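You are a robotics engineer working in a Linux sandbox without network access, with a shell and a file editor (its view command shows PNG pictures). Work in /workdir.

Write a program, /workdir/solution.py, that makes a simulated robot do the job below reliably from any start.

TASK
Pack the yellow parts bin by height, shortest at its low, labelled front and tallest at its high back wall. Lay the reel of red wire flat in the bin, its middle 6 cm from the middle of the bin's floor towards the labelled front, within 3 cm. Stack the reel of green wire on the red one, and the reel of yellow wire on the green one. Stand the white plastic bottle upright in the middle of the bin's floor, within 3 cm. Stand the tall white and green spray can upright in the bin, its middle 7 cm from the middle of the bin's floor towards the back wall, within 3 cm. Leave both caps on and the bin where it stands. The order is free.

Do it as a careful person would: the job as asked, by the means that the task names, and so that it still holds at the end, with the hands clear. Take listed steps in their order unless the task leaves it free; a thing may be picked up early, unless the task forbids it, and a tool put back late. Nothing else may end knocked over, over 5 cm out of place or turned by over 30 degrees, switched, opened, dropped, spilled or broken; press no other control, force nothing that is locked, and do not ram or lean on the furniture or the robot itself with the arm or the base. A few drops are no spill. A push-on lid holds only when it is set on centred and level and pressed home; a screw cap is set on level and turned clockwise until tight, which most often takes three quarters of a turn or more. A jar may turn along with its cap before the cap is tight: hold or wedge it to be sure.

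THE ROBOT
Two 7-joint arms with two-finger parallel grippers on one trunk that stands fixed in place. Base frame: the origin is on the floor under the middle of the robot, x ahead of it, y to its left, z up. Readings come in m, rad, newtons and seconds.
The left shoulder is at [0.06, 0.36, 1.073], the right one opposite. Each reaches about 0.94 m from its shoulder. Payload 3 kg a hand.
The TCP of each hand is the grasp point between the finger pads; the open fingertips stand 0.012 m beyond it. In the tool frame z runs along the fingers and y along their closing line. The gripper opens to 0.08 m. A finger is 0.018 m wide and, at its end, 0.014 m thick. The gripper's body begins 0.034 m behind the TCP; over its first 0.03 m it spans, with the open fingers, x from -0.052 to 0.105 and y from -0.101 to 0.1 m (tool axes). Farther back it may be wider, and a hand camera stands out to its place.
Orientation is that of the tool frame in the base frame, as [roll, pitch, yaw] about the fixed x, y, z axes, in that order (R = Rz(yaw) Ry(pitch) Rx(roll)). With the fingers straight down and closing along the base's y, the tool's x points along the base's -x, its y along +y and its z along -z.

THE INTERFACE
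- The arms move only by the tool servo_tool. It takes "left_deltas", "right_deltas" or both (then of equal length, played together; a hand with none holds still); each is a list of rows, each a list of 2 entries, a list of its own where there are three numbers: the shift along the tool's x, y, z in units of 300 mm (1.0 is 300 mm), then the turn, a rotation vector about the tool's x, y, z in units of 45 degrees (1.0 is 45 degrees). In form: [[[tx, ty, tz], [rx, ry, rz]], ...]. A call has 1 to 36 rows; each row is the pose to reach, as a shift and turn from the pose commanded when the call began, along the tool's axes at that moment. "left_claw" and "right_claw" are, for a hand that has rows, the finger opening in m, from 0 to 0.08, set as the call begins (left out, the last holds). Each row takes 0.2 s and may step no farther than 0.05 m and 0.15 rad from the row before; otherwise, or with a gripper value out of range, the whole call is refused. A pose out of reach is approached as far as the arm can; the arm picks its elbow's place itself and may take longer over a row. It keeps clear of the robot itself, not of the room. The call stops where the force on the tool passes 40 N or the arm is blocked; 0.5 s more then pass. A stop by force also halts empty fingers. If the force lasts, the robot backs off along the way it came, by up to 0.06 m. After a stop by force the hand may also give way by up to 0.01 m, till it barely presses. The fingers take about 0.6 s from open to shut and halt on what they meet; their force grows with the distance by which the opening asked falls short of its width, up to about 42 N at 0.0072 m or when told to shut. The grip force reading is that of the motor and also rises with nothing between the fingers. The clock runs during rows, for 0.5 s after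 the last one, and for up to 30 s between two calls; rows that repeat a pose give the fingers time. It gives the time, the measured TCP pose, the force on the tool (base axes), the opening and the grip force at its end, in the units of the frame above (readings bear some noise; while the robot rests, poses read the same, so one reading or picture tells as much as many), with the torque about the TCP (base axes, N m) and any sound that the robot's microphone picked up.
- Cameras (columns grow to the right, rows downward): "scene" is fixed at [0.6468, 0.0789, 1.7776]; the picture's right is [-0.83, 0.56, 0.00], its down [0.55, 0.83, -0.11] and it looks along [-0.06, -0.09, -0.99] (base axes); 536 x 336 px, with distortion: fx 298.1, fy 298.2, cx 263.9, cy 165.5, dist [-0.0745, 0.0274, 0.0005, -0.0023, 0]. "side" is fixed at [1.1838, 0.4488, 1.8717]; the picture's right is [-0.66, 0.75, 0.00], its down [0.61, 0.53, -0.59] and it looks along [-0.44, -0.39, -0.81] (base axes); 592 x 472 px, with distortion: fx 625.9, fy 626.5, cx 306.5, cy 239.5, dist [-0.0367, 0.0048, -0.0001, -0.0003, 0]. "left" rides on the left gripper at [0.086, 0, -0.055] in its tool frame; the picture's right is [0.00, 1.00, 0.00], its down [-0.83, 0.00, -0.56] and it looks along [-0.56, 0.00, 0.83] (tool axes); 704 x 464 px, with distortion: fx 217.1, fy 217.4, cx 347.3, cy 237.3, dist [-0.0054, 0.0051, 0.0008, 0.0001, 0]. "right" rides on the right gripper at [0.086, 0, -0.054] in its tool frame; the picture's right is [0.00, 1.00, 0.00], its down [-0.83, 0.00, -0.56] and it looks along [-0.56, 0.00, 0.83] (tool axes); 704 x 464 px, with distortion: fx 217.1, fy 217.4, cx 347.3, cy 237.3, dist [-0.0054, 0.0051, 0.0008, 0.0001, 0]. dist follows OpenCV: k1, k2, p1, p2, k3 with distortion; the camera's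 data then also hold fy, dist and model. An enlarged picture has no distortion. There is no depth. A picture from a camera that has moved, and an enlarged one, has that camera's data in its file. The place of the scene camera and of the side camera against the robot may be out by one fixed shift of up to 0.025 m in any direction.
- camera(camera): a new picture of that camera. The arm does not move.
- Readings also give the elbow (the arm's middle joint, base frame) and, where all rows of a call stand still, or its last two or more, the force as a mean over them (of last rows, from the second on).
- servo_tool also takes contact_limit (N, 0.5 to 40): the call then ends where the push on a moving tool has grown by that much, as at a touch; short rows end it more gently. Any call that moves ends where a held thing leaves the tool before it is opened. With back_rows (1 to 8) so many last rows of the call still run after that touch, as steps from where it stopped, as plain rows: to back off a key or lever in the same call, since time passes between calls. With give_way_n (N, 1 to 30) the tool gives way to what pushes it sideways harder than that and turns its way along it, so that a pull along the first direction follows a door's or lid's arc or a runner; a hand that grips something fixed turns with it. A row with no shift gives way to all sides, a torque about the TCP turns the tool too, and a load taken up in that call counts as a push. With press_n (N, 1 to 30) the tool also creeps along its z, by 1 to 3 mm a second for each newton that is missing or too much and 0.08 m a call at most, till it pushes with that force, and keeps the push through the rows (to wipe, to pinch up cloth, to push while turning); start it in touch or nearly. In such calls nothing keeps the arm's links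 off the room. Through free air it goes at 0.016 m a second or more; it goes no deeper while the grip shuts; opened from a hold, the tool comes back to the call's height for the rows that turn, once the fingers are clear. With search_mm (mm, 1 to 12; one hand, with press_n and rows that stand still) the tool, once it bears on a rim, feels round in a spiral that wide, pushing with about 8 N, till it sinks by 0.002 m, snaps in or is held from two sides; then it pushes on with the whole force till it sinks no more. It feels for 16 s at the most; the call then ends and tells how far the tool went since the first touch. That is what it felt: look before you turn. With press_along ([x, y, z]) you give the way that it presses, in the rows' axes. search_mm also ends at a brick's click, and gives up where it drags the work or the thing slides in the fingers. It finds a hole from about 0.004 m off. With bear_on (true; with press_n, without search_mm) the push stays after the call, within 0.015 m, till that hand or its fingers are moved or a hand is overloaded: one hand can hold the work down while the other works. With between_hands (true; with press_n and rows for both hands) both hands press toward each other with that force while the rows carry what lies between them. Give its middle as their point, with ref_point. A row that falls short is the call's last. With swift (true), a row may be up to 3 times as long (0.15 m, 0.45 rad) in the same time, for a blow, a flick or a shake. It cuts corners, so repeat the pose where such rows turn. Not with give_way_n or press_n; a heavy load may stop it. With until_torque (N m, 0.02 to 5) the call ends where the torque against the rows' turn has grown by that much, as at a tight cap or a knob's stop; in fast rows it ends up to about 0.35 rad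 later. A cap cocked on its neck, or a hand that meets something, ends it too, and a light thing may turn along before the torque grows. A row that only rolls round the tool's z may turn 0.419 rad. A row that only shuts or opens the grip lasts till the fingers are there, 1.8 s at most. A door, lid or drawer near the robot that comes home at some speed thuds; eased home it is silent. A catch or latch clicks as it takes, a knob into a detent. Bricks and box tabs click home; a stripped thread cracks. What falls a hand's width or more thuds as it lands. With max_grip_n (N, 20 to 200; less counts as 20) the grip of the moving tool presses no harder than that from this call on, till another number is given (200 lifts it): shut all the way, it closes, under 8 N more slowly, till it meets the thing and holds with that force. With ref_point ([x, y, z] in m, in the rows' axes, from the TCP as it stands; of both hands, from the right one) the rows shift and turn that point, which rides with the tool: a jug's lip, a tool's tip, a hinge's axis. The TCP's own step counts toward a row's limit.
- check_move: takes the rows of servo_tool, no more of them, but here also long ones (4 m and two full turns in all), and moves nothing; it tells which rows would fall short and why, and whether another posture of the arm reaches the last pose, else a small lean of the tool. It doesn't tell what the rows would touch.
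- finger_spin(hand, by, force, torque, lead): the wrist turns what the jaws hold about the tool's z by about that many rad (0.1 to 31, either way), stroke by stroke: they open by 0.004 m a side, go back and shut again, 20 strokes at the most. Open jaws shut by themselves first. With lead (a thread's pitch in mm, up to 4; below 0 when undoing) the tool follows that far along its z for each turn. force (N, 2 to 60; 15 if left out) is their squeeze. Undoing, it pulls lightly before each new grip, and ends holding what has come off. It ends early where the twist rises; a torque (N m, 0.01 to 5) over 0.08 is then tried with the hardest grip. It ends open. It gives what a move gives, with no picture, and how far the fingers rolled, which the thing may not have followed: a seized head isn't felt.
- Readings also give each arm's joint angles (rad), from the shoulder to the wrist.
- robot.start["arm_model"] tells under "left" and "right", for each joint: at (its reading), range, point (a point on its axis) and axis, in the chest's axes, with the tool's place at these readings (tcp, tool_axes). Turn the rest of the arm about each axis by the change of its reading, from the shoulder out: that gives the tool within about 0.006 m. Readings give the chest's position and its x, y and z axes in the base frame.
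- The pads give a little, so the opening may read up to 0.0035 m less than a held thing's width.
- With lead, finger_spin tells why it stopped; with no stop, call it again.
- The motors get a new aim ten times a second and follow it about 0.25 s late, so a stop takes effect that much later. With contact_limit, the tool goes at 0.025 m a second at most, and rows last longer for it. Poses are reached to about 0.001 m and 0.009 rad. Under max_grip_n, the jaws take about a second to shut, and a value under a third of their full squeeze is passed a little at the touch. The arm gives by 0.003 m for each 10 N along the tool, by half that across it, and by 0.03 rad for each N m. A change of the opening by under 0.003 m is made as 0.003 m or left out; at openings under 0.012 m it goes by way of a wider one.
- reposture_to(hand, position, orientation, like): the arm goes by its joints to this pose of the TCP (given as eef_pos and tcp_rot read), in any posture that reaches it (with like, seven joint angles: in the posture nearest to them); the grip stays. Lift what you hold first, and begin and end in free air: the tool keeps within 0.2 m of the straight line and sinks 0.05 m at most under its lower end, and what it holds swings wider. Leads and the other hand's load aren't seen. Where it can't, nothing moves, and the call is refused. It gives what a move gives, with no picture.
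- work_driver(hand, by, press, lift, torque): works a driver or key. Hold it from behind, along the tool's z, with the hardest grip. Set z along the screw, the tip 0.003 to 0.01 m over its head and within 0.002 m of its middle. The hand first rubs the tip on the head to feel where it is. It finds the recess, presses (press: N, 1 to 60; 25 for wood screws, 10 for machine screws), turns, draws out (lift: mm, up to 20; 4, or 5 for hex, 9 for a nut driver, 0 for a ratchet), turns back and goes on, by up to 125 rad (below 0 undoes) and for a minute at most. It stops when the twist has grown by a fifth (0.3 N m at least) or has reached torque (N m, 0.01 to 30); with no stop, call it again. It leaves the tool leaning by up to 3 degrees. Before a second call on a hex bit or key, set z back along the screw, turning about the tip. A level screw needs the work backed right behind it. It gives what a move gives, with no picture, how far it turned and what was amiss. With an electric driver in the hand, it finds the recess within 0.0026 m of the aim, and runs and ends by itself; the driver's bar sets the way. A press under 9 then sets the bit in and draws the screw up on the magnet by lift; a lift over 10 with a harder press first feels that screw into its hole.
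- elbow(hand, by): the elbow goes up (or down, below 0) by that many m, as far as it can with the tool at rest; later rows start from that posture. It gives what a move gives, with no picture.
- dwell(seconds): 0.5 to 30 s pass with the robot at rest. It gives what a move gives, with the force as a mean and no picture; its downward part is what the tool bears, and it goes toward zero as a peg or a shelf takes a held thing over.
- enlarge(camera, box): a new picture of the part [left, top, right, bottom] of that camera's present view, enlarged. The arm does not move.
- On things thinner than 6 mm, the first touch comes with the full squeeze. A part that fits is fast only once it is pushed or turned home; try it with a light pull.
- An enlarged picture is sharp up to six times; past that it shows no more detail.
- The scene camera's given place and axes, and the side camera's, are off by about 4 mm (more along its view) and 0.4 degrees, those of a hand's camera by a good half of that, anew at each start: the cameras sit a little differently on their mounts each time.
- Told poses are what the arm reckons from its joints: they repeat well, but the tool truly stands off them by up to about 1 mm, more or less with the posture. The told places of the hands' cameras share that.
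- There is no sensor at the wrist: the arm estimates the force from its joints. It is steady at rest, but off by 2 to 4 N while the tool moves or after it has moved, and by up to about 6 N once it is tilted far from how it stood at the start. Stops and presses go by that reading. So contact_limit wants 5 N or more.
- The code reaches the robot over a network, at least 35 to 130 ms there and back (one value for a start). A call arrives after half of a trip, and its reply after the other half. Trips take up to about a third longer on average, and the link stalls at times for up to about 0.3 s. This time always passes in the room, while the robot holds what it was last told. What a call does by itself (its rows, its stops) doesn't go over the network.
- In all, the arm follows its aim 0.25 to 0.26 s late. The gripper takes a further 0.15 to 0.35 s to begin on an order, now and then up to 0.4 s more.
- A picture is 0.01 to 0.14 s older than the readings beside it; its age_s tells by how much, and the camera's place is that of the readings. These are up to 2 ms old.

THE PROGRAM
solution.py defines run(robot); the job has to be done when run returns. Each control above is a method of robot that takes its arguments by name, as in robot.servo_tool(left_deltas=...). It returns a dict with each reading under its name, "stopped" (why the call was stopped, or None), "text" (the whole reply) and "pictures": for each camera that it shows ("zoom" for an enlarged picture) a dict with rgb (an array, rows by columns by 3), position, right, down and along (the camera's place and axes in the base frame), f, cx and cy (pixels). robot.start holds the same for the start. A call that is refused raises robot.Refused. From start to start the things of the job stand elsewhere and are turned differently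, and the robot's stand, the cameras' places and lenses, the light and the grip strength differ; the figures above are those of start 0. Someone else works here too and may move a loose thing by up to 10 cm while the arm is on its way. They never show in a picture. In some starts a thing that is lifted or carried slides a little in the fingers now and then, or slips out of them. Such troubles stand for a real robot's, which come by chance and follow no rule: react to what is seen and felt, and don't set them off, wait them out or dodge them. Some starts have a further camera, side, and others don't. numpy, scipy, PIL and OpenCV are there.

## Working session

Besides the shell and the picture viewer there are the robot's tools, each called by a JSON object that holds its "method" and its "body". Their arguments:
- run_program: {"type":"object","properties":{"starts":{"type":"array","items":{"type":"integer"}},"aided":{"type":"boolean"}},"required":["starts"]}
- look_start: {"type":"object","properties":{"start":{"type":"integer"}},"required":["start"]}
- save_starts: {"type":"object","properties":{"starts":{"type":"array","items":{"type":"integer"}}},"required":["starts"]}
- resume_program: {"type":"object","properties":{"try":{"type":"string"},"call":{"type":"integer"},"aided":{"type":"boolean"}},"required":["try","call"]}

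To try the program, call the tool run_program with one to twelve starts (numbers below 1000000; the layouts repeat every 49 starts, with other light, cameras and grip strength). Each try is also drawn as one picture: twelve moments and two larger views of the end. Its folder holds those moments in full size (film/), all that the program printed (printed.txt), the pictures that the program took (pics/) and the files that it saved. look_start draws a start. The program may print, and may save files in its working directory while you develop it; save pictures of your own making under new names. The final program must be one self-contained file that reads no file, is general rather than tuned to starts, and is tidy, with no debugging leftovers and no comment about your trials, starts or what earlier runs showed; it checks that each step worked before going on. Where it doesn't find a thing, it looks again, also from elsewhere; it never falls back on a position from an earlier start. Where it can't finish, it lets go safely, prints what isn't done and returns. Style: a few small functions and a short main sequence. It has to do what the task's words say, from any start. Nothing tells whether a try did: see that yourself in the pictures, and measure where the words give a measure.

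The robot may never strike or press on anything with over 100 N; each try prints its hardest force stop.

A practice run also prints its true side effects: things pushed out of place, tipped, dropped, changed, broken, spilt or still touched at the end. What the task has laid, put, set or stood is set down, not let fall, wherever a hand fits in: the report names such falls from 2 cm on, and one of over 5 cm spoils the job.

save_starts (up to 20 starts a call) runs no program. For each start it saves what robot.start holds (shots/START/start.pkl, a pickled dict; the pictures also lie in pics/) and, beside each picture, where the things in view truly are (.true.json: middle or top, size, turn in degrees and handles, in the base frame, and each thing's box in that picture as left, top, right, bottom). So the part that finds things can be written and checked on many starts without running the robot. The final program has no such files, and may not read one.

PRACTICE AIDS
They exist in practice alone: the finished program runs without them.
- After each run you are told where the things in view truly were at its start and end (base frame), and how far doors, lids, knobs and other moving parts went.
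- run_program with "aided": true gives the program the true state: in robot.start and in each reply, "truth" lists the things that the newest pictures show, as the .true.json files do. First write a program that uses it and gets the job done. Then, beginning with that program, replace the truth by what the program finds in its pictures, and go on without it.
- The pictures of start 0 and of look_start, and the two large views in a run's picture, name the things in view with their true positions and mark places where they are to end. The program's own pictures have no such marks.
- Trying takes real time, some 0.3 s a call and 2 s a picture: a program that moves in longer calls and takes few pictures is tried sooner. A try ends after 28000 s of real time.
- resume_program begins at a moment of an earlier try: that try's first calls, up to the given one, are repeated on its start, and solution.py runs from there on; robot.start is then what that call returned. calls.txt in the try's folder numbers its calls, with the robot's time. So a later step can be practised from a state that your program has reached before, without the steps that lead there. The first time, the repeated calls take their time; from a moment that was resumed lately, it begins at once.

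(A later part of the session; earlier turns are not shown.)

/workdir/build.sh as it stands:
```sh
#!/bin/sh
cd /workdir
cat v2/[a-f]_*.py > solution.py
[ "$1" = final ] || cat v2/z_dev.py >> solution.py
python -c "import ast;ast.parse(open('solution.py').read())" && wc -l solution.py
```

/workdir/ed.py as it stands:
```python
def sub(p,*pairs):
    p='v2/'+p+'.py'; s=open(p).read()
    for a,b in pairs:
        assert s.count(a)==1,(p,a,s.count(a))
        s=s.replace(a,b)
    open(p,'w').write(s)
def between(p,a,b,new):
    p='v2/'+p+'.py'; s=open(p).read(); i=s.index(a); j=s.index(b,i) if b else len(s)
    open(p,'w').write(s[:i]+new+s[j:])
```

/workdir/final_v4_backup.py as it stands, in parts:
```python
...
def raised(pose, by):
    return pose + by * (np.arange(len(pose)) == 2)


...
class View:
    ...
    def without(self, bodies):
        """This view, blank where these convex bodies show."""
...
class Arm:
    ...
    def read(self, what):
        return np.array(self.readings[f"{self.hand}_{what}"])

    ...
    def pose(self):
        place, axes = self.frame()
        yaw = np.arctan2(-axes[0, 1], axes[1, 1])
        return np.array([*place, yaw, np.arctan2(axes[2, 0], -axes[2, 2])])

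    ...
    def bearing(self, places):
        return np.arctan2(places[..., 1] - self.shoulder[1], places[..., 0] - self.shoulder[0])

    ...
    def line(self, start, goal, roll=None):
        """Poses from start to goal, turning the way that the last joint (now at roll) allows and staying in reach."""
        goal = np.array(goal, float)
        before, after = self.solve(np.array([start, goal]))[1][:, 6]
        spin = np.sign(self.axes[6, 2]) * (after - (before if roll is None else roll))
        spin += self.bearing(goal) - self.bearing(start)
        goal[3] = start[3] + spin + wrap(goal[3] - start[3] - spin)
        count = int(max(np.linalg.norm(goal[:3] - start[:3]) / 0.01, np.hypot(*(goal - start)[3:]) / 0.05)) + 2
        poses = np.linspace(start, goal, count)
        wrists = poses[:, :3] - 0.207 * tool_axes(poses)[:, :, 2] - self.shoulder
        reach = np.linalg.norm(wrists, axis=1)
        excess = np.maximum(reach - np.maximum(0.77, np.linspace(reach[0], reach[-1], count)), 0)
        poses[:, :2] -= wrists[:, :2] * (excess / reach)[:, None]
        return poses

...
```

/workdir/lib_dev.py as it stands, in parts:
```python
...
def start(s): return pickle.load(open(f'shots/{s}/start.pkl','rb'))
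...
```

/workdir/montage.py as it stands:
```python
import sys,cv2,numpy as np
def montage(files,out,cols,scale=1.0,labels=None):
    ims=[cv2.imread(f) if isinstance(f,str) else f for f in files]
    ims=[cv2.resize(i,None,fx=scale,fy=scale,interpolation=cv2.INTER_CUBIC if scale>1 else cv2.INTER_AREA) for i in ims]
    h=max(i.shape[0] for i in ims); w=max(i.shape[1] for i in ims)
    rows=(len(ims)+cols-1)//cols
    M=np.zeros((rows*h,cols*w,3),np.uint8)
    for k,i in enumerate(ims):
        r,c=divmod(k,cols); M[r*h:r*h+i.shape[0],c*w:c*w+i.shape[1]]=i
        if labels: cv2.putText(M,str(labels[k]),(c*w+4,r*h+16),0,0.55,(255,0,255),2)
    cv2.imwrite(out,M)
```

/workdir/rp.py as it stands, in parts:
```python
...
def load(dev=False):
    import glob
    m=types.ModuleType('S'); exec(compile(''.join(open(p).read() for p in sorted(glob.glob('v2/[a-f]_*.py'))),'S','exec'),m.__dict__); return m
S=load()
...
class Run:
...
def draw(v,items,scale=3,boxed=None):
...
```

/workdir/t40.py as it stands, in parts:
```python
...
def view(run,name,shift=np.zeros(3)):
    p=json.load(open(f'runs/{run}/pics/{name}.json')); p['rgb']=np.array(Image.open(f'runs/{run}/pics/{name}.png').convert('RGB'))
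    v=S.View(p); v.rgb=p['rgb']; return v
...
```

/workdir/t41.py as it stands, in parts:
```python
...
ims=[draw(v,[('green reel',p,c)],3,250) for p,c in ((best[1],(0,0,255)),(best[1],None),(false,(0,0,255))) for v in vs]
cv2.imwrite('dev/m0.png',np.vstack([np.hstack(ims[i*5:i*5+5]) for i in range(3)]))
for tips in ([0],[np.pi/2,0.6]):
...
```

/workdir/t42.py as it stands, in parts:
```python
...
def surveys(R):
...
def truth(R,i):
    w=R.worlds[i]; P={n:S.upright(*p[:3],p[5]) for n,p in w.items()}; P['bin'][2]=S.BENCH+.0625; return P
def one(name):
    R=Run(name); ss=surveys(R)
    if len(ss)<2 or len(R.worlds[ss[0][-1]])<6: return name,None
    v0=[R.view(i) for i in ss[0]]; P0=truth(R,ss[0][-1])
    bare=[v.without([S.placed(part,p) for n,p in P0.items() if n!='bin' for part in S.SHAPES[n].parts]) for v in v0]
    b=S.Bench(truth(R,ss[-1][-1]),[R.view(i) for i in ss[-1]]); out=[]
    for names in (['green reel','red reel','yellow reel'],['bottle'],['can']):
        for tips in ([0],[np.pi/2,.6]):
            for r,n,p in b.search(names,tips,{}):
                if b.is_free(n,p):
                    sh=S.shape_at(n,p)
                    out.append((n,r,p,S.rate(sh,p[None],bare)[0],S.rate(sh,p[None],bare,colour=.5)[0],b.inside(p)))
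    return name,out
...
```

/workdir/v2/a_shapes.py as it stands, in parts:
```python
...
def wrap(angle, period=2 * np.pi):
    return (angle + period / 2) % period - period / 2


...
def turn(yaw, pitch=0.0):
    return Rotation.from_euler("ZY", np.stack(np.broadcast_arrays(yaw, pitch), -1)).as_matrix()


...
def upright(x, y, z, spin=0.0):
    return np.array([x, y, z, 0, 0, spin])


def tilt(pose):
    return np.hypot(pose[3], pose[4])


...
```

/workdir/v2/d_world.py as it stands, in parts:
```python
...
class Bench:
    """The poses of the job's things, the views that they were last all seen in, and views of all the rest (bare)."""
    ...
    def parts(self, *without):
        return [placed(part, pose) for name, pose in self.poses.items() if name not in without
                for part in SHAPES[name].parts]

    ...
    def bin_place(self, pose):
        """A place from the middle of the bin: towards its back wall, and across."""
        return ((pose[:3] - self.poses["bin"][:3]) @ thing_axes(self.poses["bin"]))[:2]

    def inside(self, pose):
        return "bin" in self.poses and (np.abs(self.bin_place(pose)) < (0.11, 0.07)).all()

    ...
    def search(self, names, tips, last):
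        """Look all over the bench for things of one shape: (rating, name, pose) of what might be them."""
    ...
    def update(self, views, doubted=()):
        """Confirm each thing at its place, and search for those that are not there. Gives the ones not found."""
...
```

```bash
cd /workdir && grep -l "tipped" runs/*/printed.txt 2>/dev/null | head; python - <<'EOF'
import pickle,glob
for n in ('042_start3','042_start17','042_start38','042_start45','042_start6','025_start39','031_start39','015_start81','016_start99'):
    log=pickle.load(open(f'/workdir/runs/{n}/log.pkl','rb')); W={}
    for _,_,r in log:
        for x in r.get('truth') or ():
            if 'wire reel' in x['name'] and 'tilt' in x: W[x['name'][:3]]=x['tilt']
    print(n,W)
EOF
```

```text
042_start3 {'red': 0, 'gre': 0, 'yel': 0}
042_start17 {'red': 0, 'gre': 0, 'yel': 0}
042_start38 {'red': 0, 'gre': 0, 'yel': 0}
042_start45 {'red': 0, 'gre': 0, 'yel': 0}
042_start6 {'red': 0, 'gre': 180, 'yel': 0}
025_start39 {'red': 0, 'gre': 0, 'yel': 180}
031_start39 {'red': 180, 'gre': 0, 'yel': 0}
015_start81 {'red': 180, 'gre': 0, 'yel': 0}
016_start99 {'red': 0, 'gre': 180, 'yel': 0}
```

```bash
cd /workdir && ls runs/*/look*.png; cat > t46.py <<'EOF'
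from t42 import *
ims=[]
for name,n in (('042_start6','green reel'),('042_start45','green reel'),('042_start38','yellow reel')):
    R=Run(name); rows=[]
    for i in R.looks:
        w=R.worlds[i].get(n)
        if w is None: continue
        v=R.view(i); d=np.linalg.norm(w[:3]-v.place)
        if d<0.2 and w[2]<0.81: rows.append((i,d,w,v))
    rows=rows[:2]+rows[-4:] if len(rows)>5 else (rows+rows+rows)[:6]
    line=[]
    for i,d,w,v in rows:
        im=draw(v,[(n,S.upright(*w[:3]),None)],3,210); cv2.putText(im,f'{np.degrees(w[3]):.0f}',(5,20),0,.7,(255,255,255),2); line.append(im)
    ims.append(np.hstack(line))
cv2.imwrite('dev/m0.png',np.vstack(ims))
EOF
python t46.py
```

```text
runs/033_start39/look0.png
runs/033_start39/look1.png
```

View /workdir/dev/m0.png

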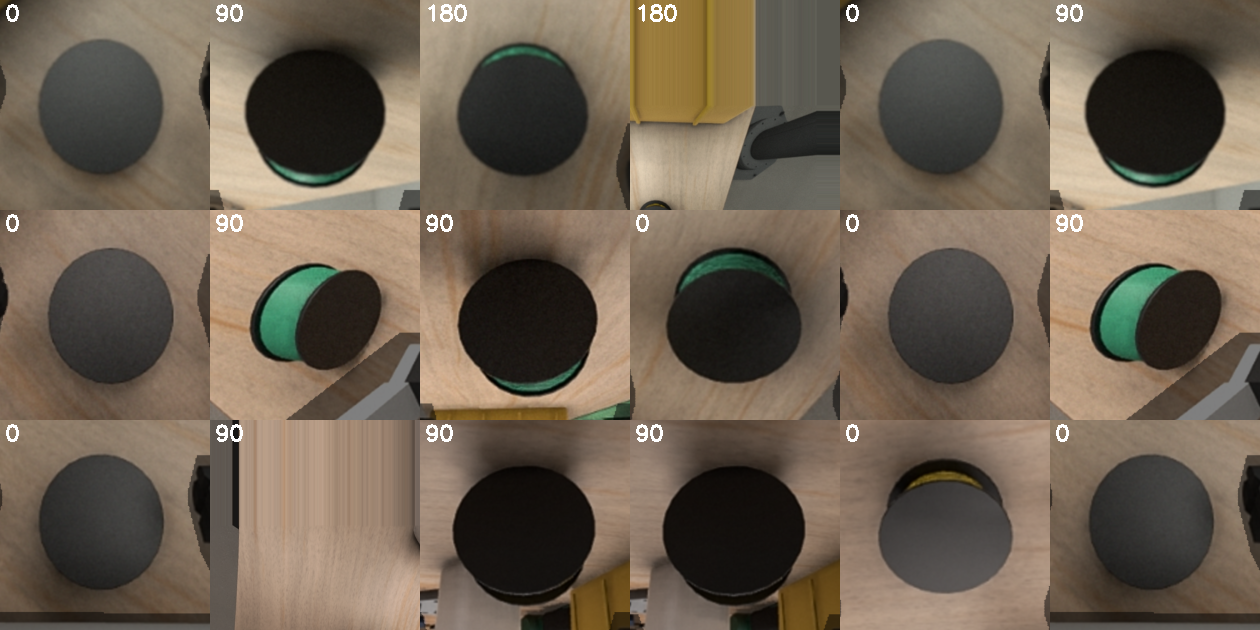

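```bash
cd /workdir && grep -B9 "DONE green reel False" runs/042_start17/trace.txt | cut -c1-220; grep -B3 "LOOK False" runs/042_start38/trace.txt | cut -c1-200; cat > t47.py <<'EOF'
from t42 import *
def one(name):
    R=Run(name); ss=surveys(R); b=S.Bench(truth(R,ss[0][-1]),[]); b.bare=[R.view(i).without(b.parts()) for i in ss[0]]; out=[]; done=set()
    for s in ss[1:3]:
        w=R.worlds[s[-1]]; b.views=[R.view(i) for i in s]
        for n in S.REELS:
            if 1<w[n][3]<2 and n not in done:
                done.add(n); b.poses={m:p for m,p in truth(R,s[-1]).items() if w[m][3]<.3}
                f=b.search([n],[np.pi/2,.6],{})+b.search([n],[0],{})
                near=[(r,S.tilt(p)) for r,_,p in f if np.linalg.norm(p[:2]-w[n][:2])<.03]
                out.append(f"{n} edge {max([r for r,t in near if t>1.5],default=0):.2f} x{sum(t>1.5 for r,t in near)} wrong pose {max([r for r,t in near if t<=1.5],default=0):.2f} elsewhere {max([r for r,_,p in f if all(np.linalg.norm(p[:2]-q[:2])>.04 for q in w.values())],default=0):.2f}")
    return name,out
if __name__=='__main__':
    with mp.Pool(2) as P:
        for n,o in P.imap(one,[f'042_start{k}' for k in (3,17,38,45,6)]): print(n,*o,sep='\n   ')
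EOF
OMP_NUM_THREADS=1 OPENBLAS_NUM_THREADS=1 python t47.py
```

```text
    65 t238 r rows19 [0.581, -0.511, 0.837] gap 0.0691  
  LOOK True gre 0,-0 tilt 90/90.0
    67 t241 r rows5 [0.583, -0.51, 0.787] gap 0.0691  
    68 t243 r rows4 [0.583, -0.51, 0.787] gap 0.0529  
    69 t248 r rows22 [0.581, -0.477, 0.925] gap 0.0529  
    70 t252 r rows17 [0.58, -0.451, 0.8] gap 0.0529  
    71 t254 r rows7 [0.58, -0.45, 0.779] gap 0.0529 stopped in row 7 (right hand): the force on the tool changed by as much as was asked; the commanded  
    72 t256 r rows4 [0.58, -0.45, 0.779] gap 0.0619  
    73 t257 r rows22 [0.58, -0.451, 0.808] gap 0.0619  
DONE green reel False gre 0,-0 true [0.58, -0.45, 0.772, 0.0, 200.0]
    94 t294 r rows15 [0.681, -0.13, 1.02] gap 0.0694  
  LOOK True yel 0,-1 tilt 90/90.0
    96 t302 r rows19 [0.683, -0.135, 0.837] gap 0.0694  
  LOOK False yel 0,-1 tilt 90/90.0
042_start3
   green reel edge 1.24 x15 wrong pose 0.86 elsewhere 0.47
   yellow reel edge 1.17 x5 wrong pose 0.67 elsewhere 0.15
042_start17
   green reel edge 1.05 x4 wrong pose 0.76 elsewhere 0.47
042_start38
   green reel edge 1.23 x16 wrong pose 0.75 elsewhere 0.50
   yellow reel edge 1.00 x2 wrong pose 0.37 elsewhere 0.39
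042_start45
   green reel edge 1.19 x12 wrong pose 0.86 elsewhere 0.51
   yellow reel edge 0.99 x9 wrong pose 0.73 elsewhere 0.16
042_start6
   green reel edge 1.22 x9 wrong pose 0.98 elsewhere 0.47
   red reel edge 1.19 x10 wrong pose 0.86 elsewhere 0.13
```

```bash
cd /workdir && cat > t48.py <<'EOF'
"""First survey on every logged layout."""
from t42 import *
def one(name):
    R=Run(name); s=surveys(R)[0]; w=R.worlds[s[-1]]; b=S.Bench({},[])
    miss=b.update([R.view(i) for i in s])
    err=max(np.linalg.norm(p[:2]-w[n][:2]) for n,p in b.poses.items() if n in w)
    return f'{name} missing {miss} worst {err*1000:.0f} mm tipped {[n for n,p in b.poses.items() if S.tilt(p)]}'
if __name__=='__main__':
    names={}
    for p in sorted(glob.glob('runs/0[1-3]*/trace.txt')):
        n=p.split('/')[1]; tr=open(p).read()
        if tr.startswith('    1 t') and int(tr.split()[1][1:])<10 and 'SURVEY' in tr and 'red [' not in tr:
            names[int(n.split('start')[1])%49]=n
    with mp.Pool(2) as P:
        for o in P.imap(one,list(names.values())): print(o,flush=True)
EOF
(OMP_NUM_THREADS=1 OPENBLAS_NUM_THREADS=1 python t48.py > dev/t48.txt 2>&1; wc -l dev/t48.txt; grep -vE "missing \[\] worst [0-7] mm tipped \[\]" dev/t48.txt)
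```

```text
40 dev/t48.txt
```

```bash
cd /workdir && python - <<'EOF'
from rp import *
R=Run('042_start17'); a=R.arms['right']; print(a.limits.round(2).tolist())
for i in range(68,78):
    k,kw,r=R.log[i]
    if k=='camera': continue
    a.readings.update(R.states[i]); print(i,k,list(kw)[:2],round(r['t'],1),a.pose().round(3).tolist(),np.round(r['right_joint angles'],2).tolist(),np.round(r['right_force'],1).tolist(),(r['stopped'] or '')[:60])
EOF
sed -n '/^    73 /,/^    78 /p' runs/042_start17/trace.txt | cut -c1-200
```

```text
[[-2.86, 2.86], [-1.73, 1.73], [-2.86, 2.86], [0.1, 3.04], [-2.86, 2.86], [-0.58, 3.12], [-3.65, 2.08]]
68 servo_tool ['right_deltas', 'right_claw'] 242.6 [0.583, -0.51, 0.787, -0.551, -0.573] [-0.99, 0.62, 0.61, 2.23, -2.15, 0.39, 2.06] [0.6, 0.2, 0.4] 
69 servo_tool ['right_deltas'] 247.6 [0.581, -0.477, 0.925, 1.885, 0.291] [-1.47, 0.55, 1.34, 2.28, -1.1, 0.91, -1.29] [0.1, -0.7, -2.3] 
70 servo_tool ['right_deltas'] 251.6 [0.58, -0.451, 0.8, -2.436, 0.99] [-1.42, 1.26, 0.89, 1.93, -2.64, -0.3, -2.18] [3.0, -1.9, -0.5] 
71 servo_tool ['contact_limit', 'right_deltas'] 253.7 [0.58, -0.45, 0.779, -2.432, 0.982] [-1.38, 1.28, 0.83, 1.92, -2.51, -0.31, -2.33] [1.1, -1.9, 0.0] stopped in row 7 (right hand): the force on the tool changed
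72 servo_tool ['right_deltas', 'right_claw'] 255.5 [0.58, -0.45, 0.779, -2.431, 0.982] [-1.38, 1.28, 0.83, 1.92, -2.52, -0.32, -2.33] [1.0, -1.9, -0.2] 
73 servo_tool ['right_deltas'] 257.4 [0.58, -0.451, 0.808, 3.111, 0.978] [-1.89, 1.72, 1.12, 2.42, -2.86, 0.72, -2.04] [1.2, -1.3, -0.6] 
74 servo_tool ['right_deltas'] 259.0 [0.58, -0.452, 1.02, 3.112, 0.974] [-1.95, 1.26, 1.63, 2.55, -2.23, 0.67, -2.0] [1.7, -1.2, -0.5] 
75 servo_tool ['right_deltas'] 264.0 [0.436, -0.45, 1.109, 0.326, 0.094] [-2.06, 1.0, 2.17, 2.37, -0.75, 1.62, 0.14] [0.8, -1.0, -1.1] 
76 servo_tool ['right_deltas'] 265.2 [0.42, -0.45, 1.12, 0.003, 0.0] [-2.2, 1.04, 2.27, 2.45, -0.73, 1.54, 0.43] [-0.4, 0.3, -0.4] 
77 reposture_to ['hand', 'position'] 269.6 [0.419, -0.45, 1.12, 0.001, 0.002] [-0.35, -0.59, 0.09, 2.51, 0.05, 1.22, -0.29] [2.2, -1.5, -2.3] 
    73 t257 r rows22 [0.58, -0.451, 0.808] gap 0.0619  
DONE green reel False gre 0,-0 true [0.58, -0.45, 0.772, 0.0, 200.0]
    74 t259 r rows5 [0.58, -0.452, 1.02] gap 0.0619  
    75 t264 r rows22 [0.436, -0.45, 1.109] gap 0.0619  
    76 t265 r rows3 [0.42, -0.45, 1.12] gap 0.0619  
    77 t270 r rows0 [0.419, -0.45, 1.12] gap 0.0619  
    78 t271 r rows5 [0.631, -0.4, 1.151] gap 0.0799  
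```

```bash
cd /workdir && python - <<'EOF'
from ed import *
sub('c_arm',('''        spin += self.bearing(goal) - self.bearing(start)
''','''        spin += self.bearing(goal) - self.bearing(start)
        if np.linalg.norm(goal[:2] - start[:2]) + 0.1 * abs(wrap(goal[3] - start[3])) < 0.03:
            # Straight up or down, the fingers may be round a thing: no full turn.
            spin = 0
'''))
EOF
cat > t49.py <<'EOF'
from rp import *
import glob,re
for p in sorted(glob.glob('runs/0[1-4]*/trace.txt')):
    n=p.split('/')[1]
    if int(n[:3])<15: continue
    tr=open(p).read().split('\n')
    if 'left the tool' not in '\n'.join(tr) and n[:3]!='042': continue
    try: R=Run(n)
    except Exception as e: continue
    for i,(k,kw,r) in enumerate(R.log):
        if k!='servo_tool' or i<2: continue
        h='left' if 'left_deltas' in kw else 'right'; a=R.arms[h]
        a.readings.update(R.states[i-1]); p0=a.pose(); g=a.read('grip_force'); a.readings.update(R.states[i]); p1=a.pose()
        if p0[2]<.95 and g<10 and np.abs(np.array(kw[h+'_deltas'])[:,1]).max()>.3: print('  TURN LOW',n,i,p0.round(2),p1.round(2))
        if 'left the tool' in (r['stopped'] or ''):
            w0=R.worlds[i-1]; w1=R.worlds[min(i+14,len(R.log)-1)]
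            if len(w0)<6: print(n,i,'no truth'); continue
            name=min(S.ORDER,key=lambda m:np.linalg.norm(w0[m][:2]-p0[:2])); b=S.Bench({'bin':S.upright(*w1['bin'][:3],w1['bin'][5])},[])
            print(n,i,name,'in bin '+str(b.bin_place(w1[name]).round(3)) if b.inside(w1[name]) else 'bench','z',round(w1[name][2],3),'tilt',round(np.degrees(w1[name][3])))
EOF
python t49.py
```

```text
015_start66 70 can bench z 0.852 tilt 0
015_start70 60 yellow reel bench z 0.772 tilt 0
015_start76 28 green reel bench z 0.772 tilt 0
015_start76 78 yellow reel bench z 0.787 tilt 90
015_start76 182 yellow reel bench z 0.772 tilt 0
015_start76 203 yellow reel bench z 0.772 tilt 0
015_start76 236 bottle bench z 0.819 tilt 0
015_start81 16 red reel bench z 0.772 tilt 180
015_start81 37 red reel bench z 0.772 tilt 180
015_start81 76 red reel bench z 0.772 tilt 180
015_start81 120 yellow reel bench z 0.772 tilt 0
015_start82 17 red reel bench z 0.772 tilt 0
015_start83 17 red reel bench z 0.772 tilt 0
016_start101 101 can bench z 0.811 tilt 83
016_start105 17 red reel bench z 0.772 tilt 0
016_start105 82 yellow reel bench z 0.772 tilt 0
016_start84 16 red reel bench z 0.772 tilt 0
016_start84 74 bottle bench z 0.819 tilt 0
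016_start98 19 red reel in bin [-0.05  -0.014] z 0.776 tilt 0
016_start98 41 green reel bench z 0.772 tilt 0
016_start98 91 bottle bench z 0.819 tilt 0
016_start98 125 can bench z 0.801 tilt 90
016_start99 47 green reel in bin [-0.032 -0.036] z 0.776 tilt 180
017_start98 2 can bench z 0.852 tilt 0
018_start98 3 can bench z 0.801 tilt 90
021_start110 40 yellow reel bench z 0.772 tilt 0
021_start110 77 yellow reel bench z 0.772 tilt 0
021_start115 16 red reel in bin [-0.053 -0.017] z 0.776 tilt 0
021_start116 30 green reel bench z 0.772 tilt 0
021_start118 29 green reel bench z 0.772 tilt 0
023_start120 40 yellow reel bench z 0.772 tilt 0
023_start120 61 yellow reel bench z 0.772 tilt 0
023_start121 29 green reel bench z 0.772 tilt 0
023_start124 17 red reel bench z 0.772 tilt 0
023_start126 72 bottle bench z 0.819 tilt 0
025_start39 43 yellow reel bench z 0.772 tilt 0
025_start39 82 yellow reel bench z 0.772 tilt 180
031_start39 18 red reel bench z 0.783 tilt 152
031_start39 40 red reel bench z 0.772 tilt 180
031_start39 83 green reel bench z 0.772 tilt 0
031_start39 142 bottle bench z 0.819 tilt 0
037_start101 156 yellow reel bench z 0.772 tilt 0
038_start101 18 red reel bench z 0.772 tilt 0
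038_start101 40 red reel bench z 0.772 tilt 0
038_start39 53 yellow reel bench z 0.772 tilt 0
041_start10 28 green reel bench z 0.772 tilt 0
041_start10 89 bottle bench z 0.819 tilt 0
041_start24 28 green reel bench z 0.772 tilt 0
041_start24 63 yellow reel bench z 0.772 tilt 0
  TURN LOW 042_start17 73 [ 0.58 -0.45  0.78 -2.43  0.98] [ 0.58 -0.45  0.81  3.11  0.98]
042_start17 111 yellow reel bench z 0.772 tilt 0
042_start3 76 red reel bench z 0.772 tilt 0
042_start3 176 can bench z 0.852 tilt 0
```

```bash
cd /workdir && ./build.sh final && awk 'length>120{print FILENAME": "FNR}' solution.py; python -m pyflakes solution.py 2>/dev/null; grep -nE "open\(|pickle|truth|_say" solution.py; diff final_v4_backup.py solution.py; cp solution.py final_v5_backup.py; cp -r v2 dev/v2_043; python - <<'EOF'
from rp import *
R=Run('042_start17'); a=R.arms['right']; a.readings.update(R.states[72]); p=a.pose()
L=a.line(p,S.raised(p,.24),a.read('joint angles')[6]); print(len(L),np.ptp(L[:,3]))
EOF
```

```text
1030 solution.py
32,34c32,35
< # The least ratings for a thing to be still where it was, and to be found anew.
< STILL_THERE = {**dict.fromkeys(REELS, 0.27), "bottle": 0.27, "can": 0.27, "bin": 0.17}
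< SURE = {**dict.fromkeys(REELS, 0.72), "bottle": 0.75, "can": 0.7, "bin": 0.6}
---
> # The least ratings for a thing to be still where it was, and to be found anew; and what clutter may add to the latter.
> STILL_THERE = {**dict.fromkeys(ORDER, 0.27), "bin": 0.17}
> SURE = 0.6
> CLUTTER = {"red reel": 0.1, "green reel": 0.18, "yellow reel": 0.1, "bottle": 0.23, "can": 0.18, "bin": 0.0}
470a472,474
>         if np.linalg.norm(goal[:2] - start[:2]) + 0.1 * abs(wrap(goal[3] - start[3])) < 0.03:
>             # Straight up or down, the fingers may be round a thing: no full turn.
>             spin = 0
548c552
<     return set(names) <= {name for rating, name, _ in found if rating > SURE[name]}
---
>     return set(names) <= {name for rating, name, _ in found if rating > SURE}
552c556
<     """The poses of the job's things, and the pictures that they were last all seen in."""
---
>     """The poses of the job's things, the views that they were last all seen in, and views of all the rest (bare)."""
555c559
<         self.poses, self.views = poses, views
---
>         self.poses, self.views, self.bare = poses, views, []
563a568,571
>     def parts(self, *without):
>         return [placed(part, pose) for name, pose in self.poses.items() if name not in without
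>                 for part in SHAPES[name].parts]
> 
590,591c598
<         parts = [placed(part, there) for other, there in self.poses.items() if name != other and name != "bin"
<                  for part in SHAPES[other].parts]
---
>         parts = [] if name == "bin" else self.parts(name)
611a619,624
>     def rating(self, name, pose, views):
>         """How surely a thing is at this pose; an outline that the bare bench has there too belongs to a look-alike."""
>         shape = shape_at(name, pose)
>         clutter = rate(shape, pose[None], self.bare)[0] if self.bare else CLUTTER[name]
>         return rate(shape, pose[None], views, colour=0.5)[0] - clutter - 0.05 * (tilt(pose) > 0)
> 
624,626c637
<                 for name in names:
<                     rating = rate(shape_at(name, pose), pose[None], views, colour=0.5)[0]
<                     found.append((rating - 0.05 * (tilt(pose) > 0), name, pose))
---
>                 found += [(self.rating(name, pose, views), name, pose) for name in names]
650c661
<                 if name not in self.poses and rating > SURE[name] and (name == "bin" or self.is_free(name, pose)):
---
>                 if name not in self.poses and rating > SURE and (name == "bin" or self.is_free(name, pose)):
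653c664,667
<         return [name for name in ("bin", *ORDER) if name not in self.poses]
---
>         missing = [name for name in ("bin", *ORDER) if name not in self.poses]
>         if not missing and not self.bare:
>             self.bare = [view.without(self.parts()) for view in views]
>         return missing
26 0.0
```

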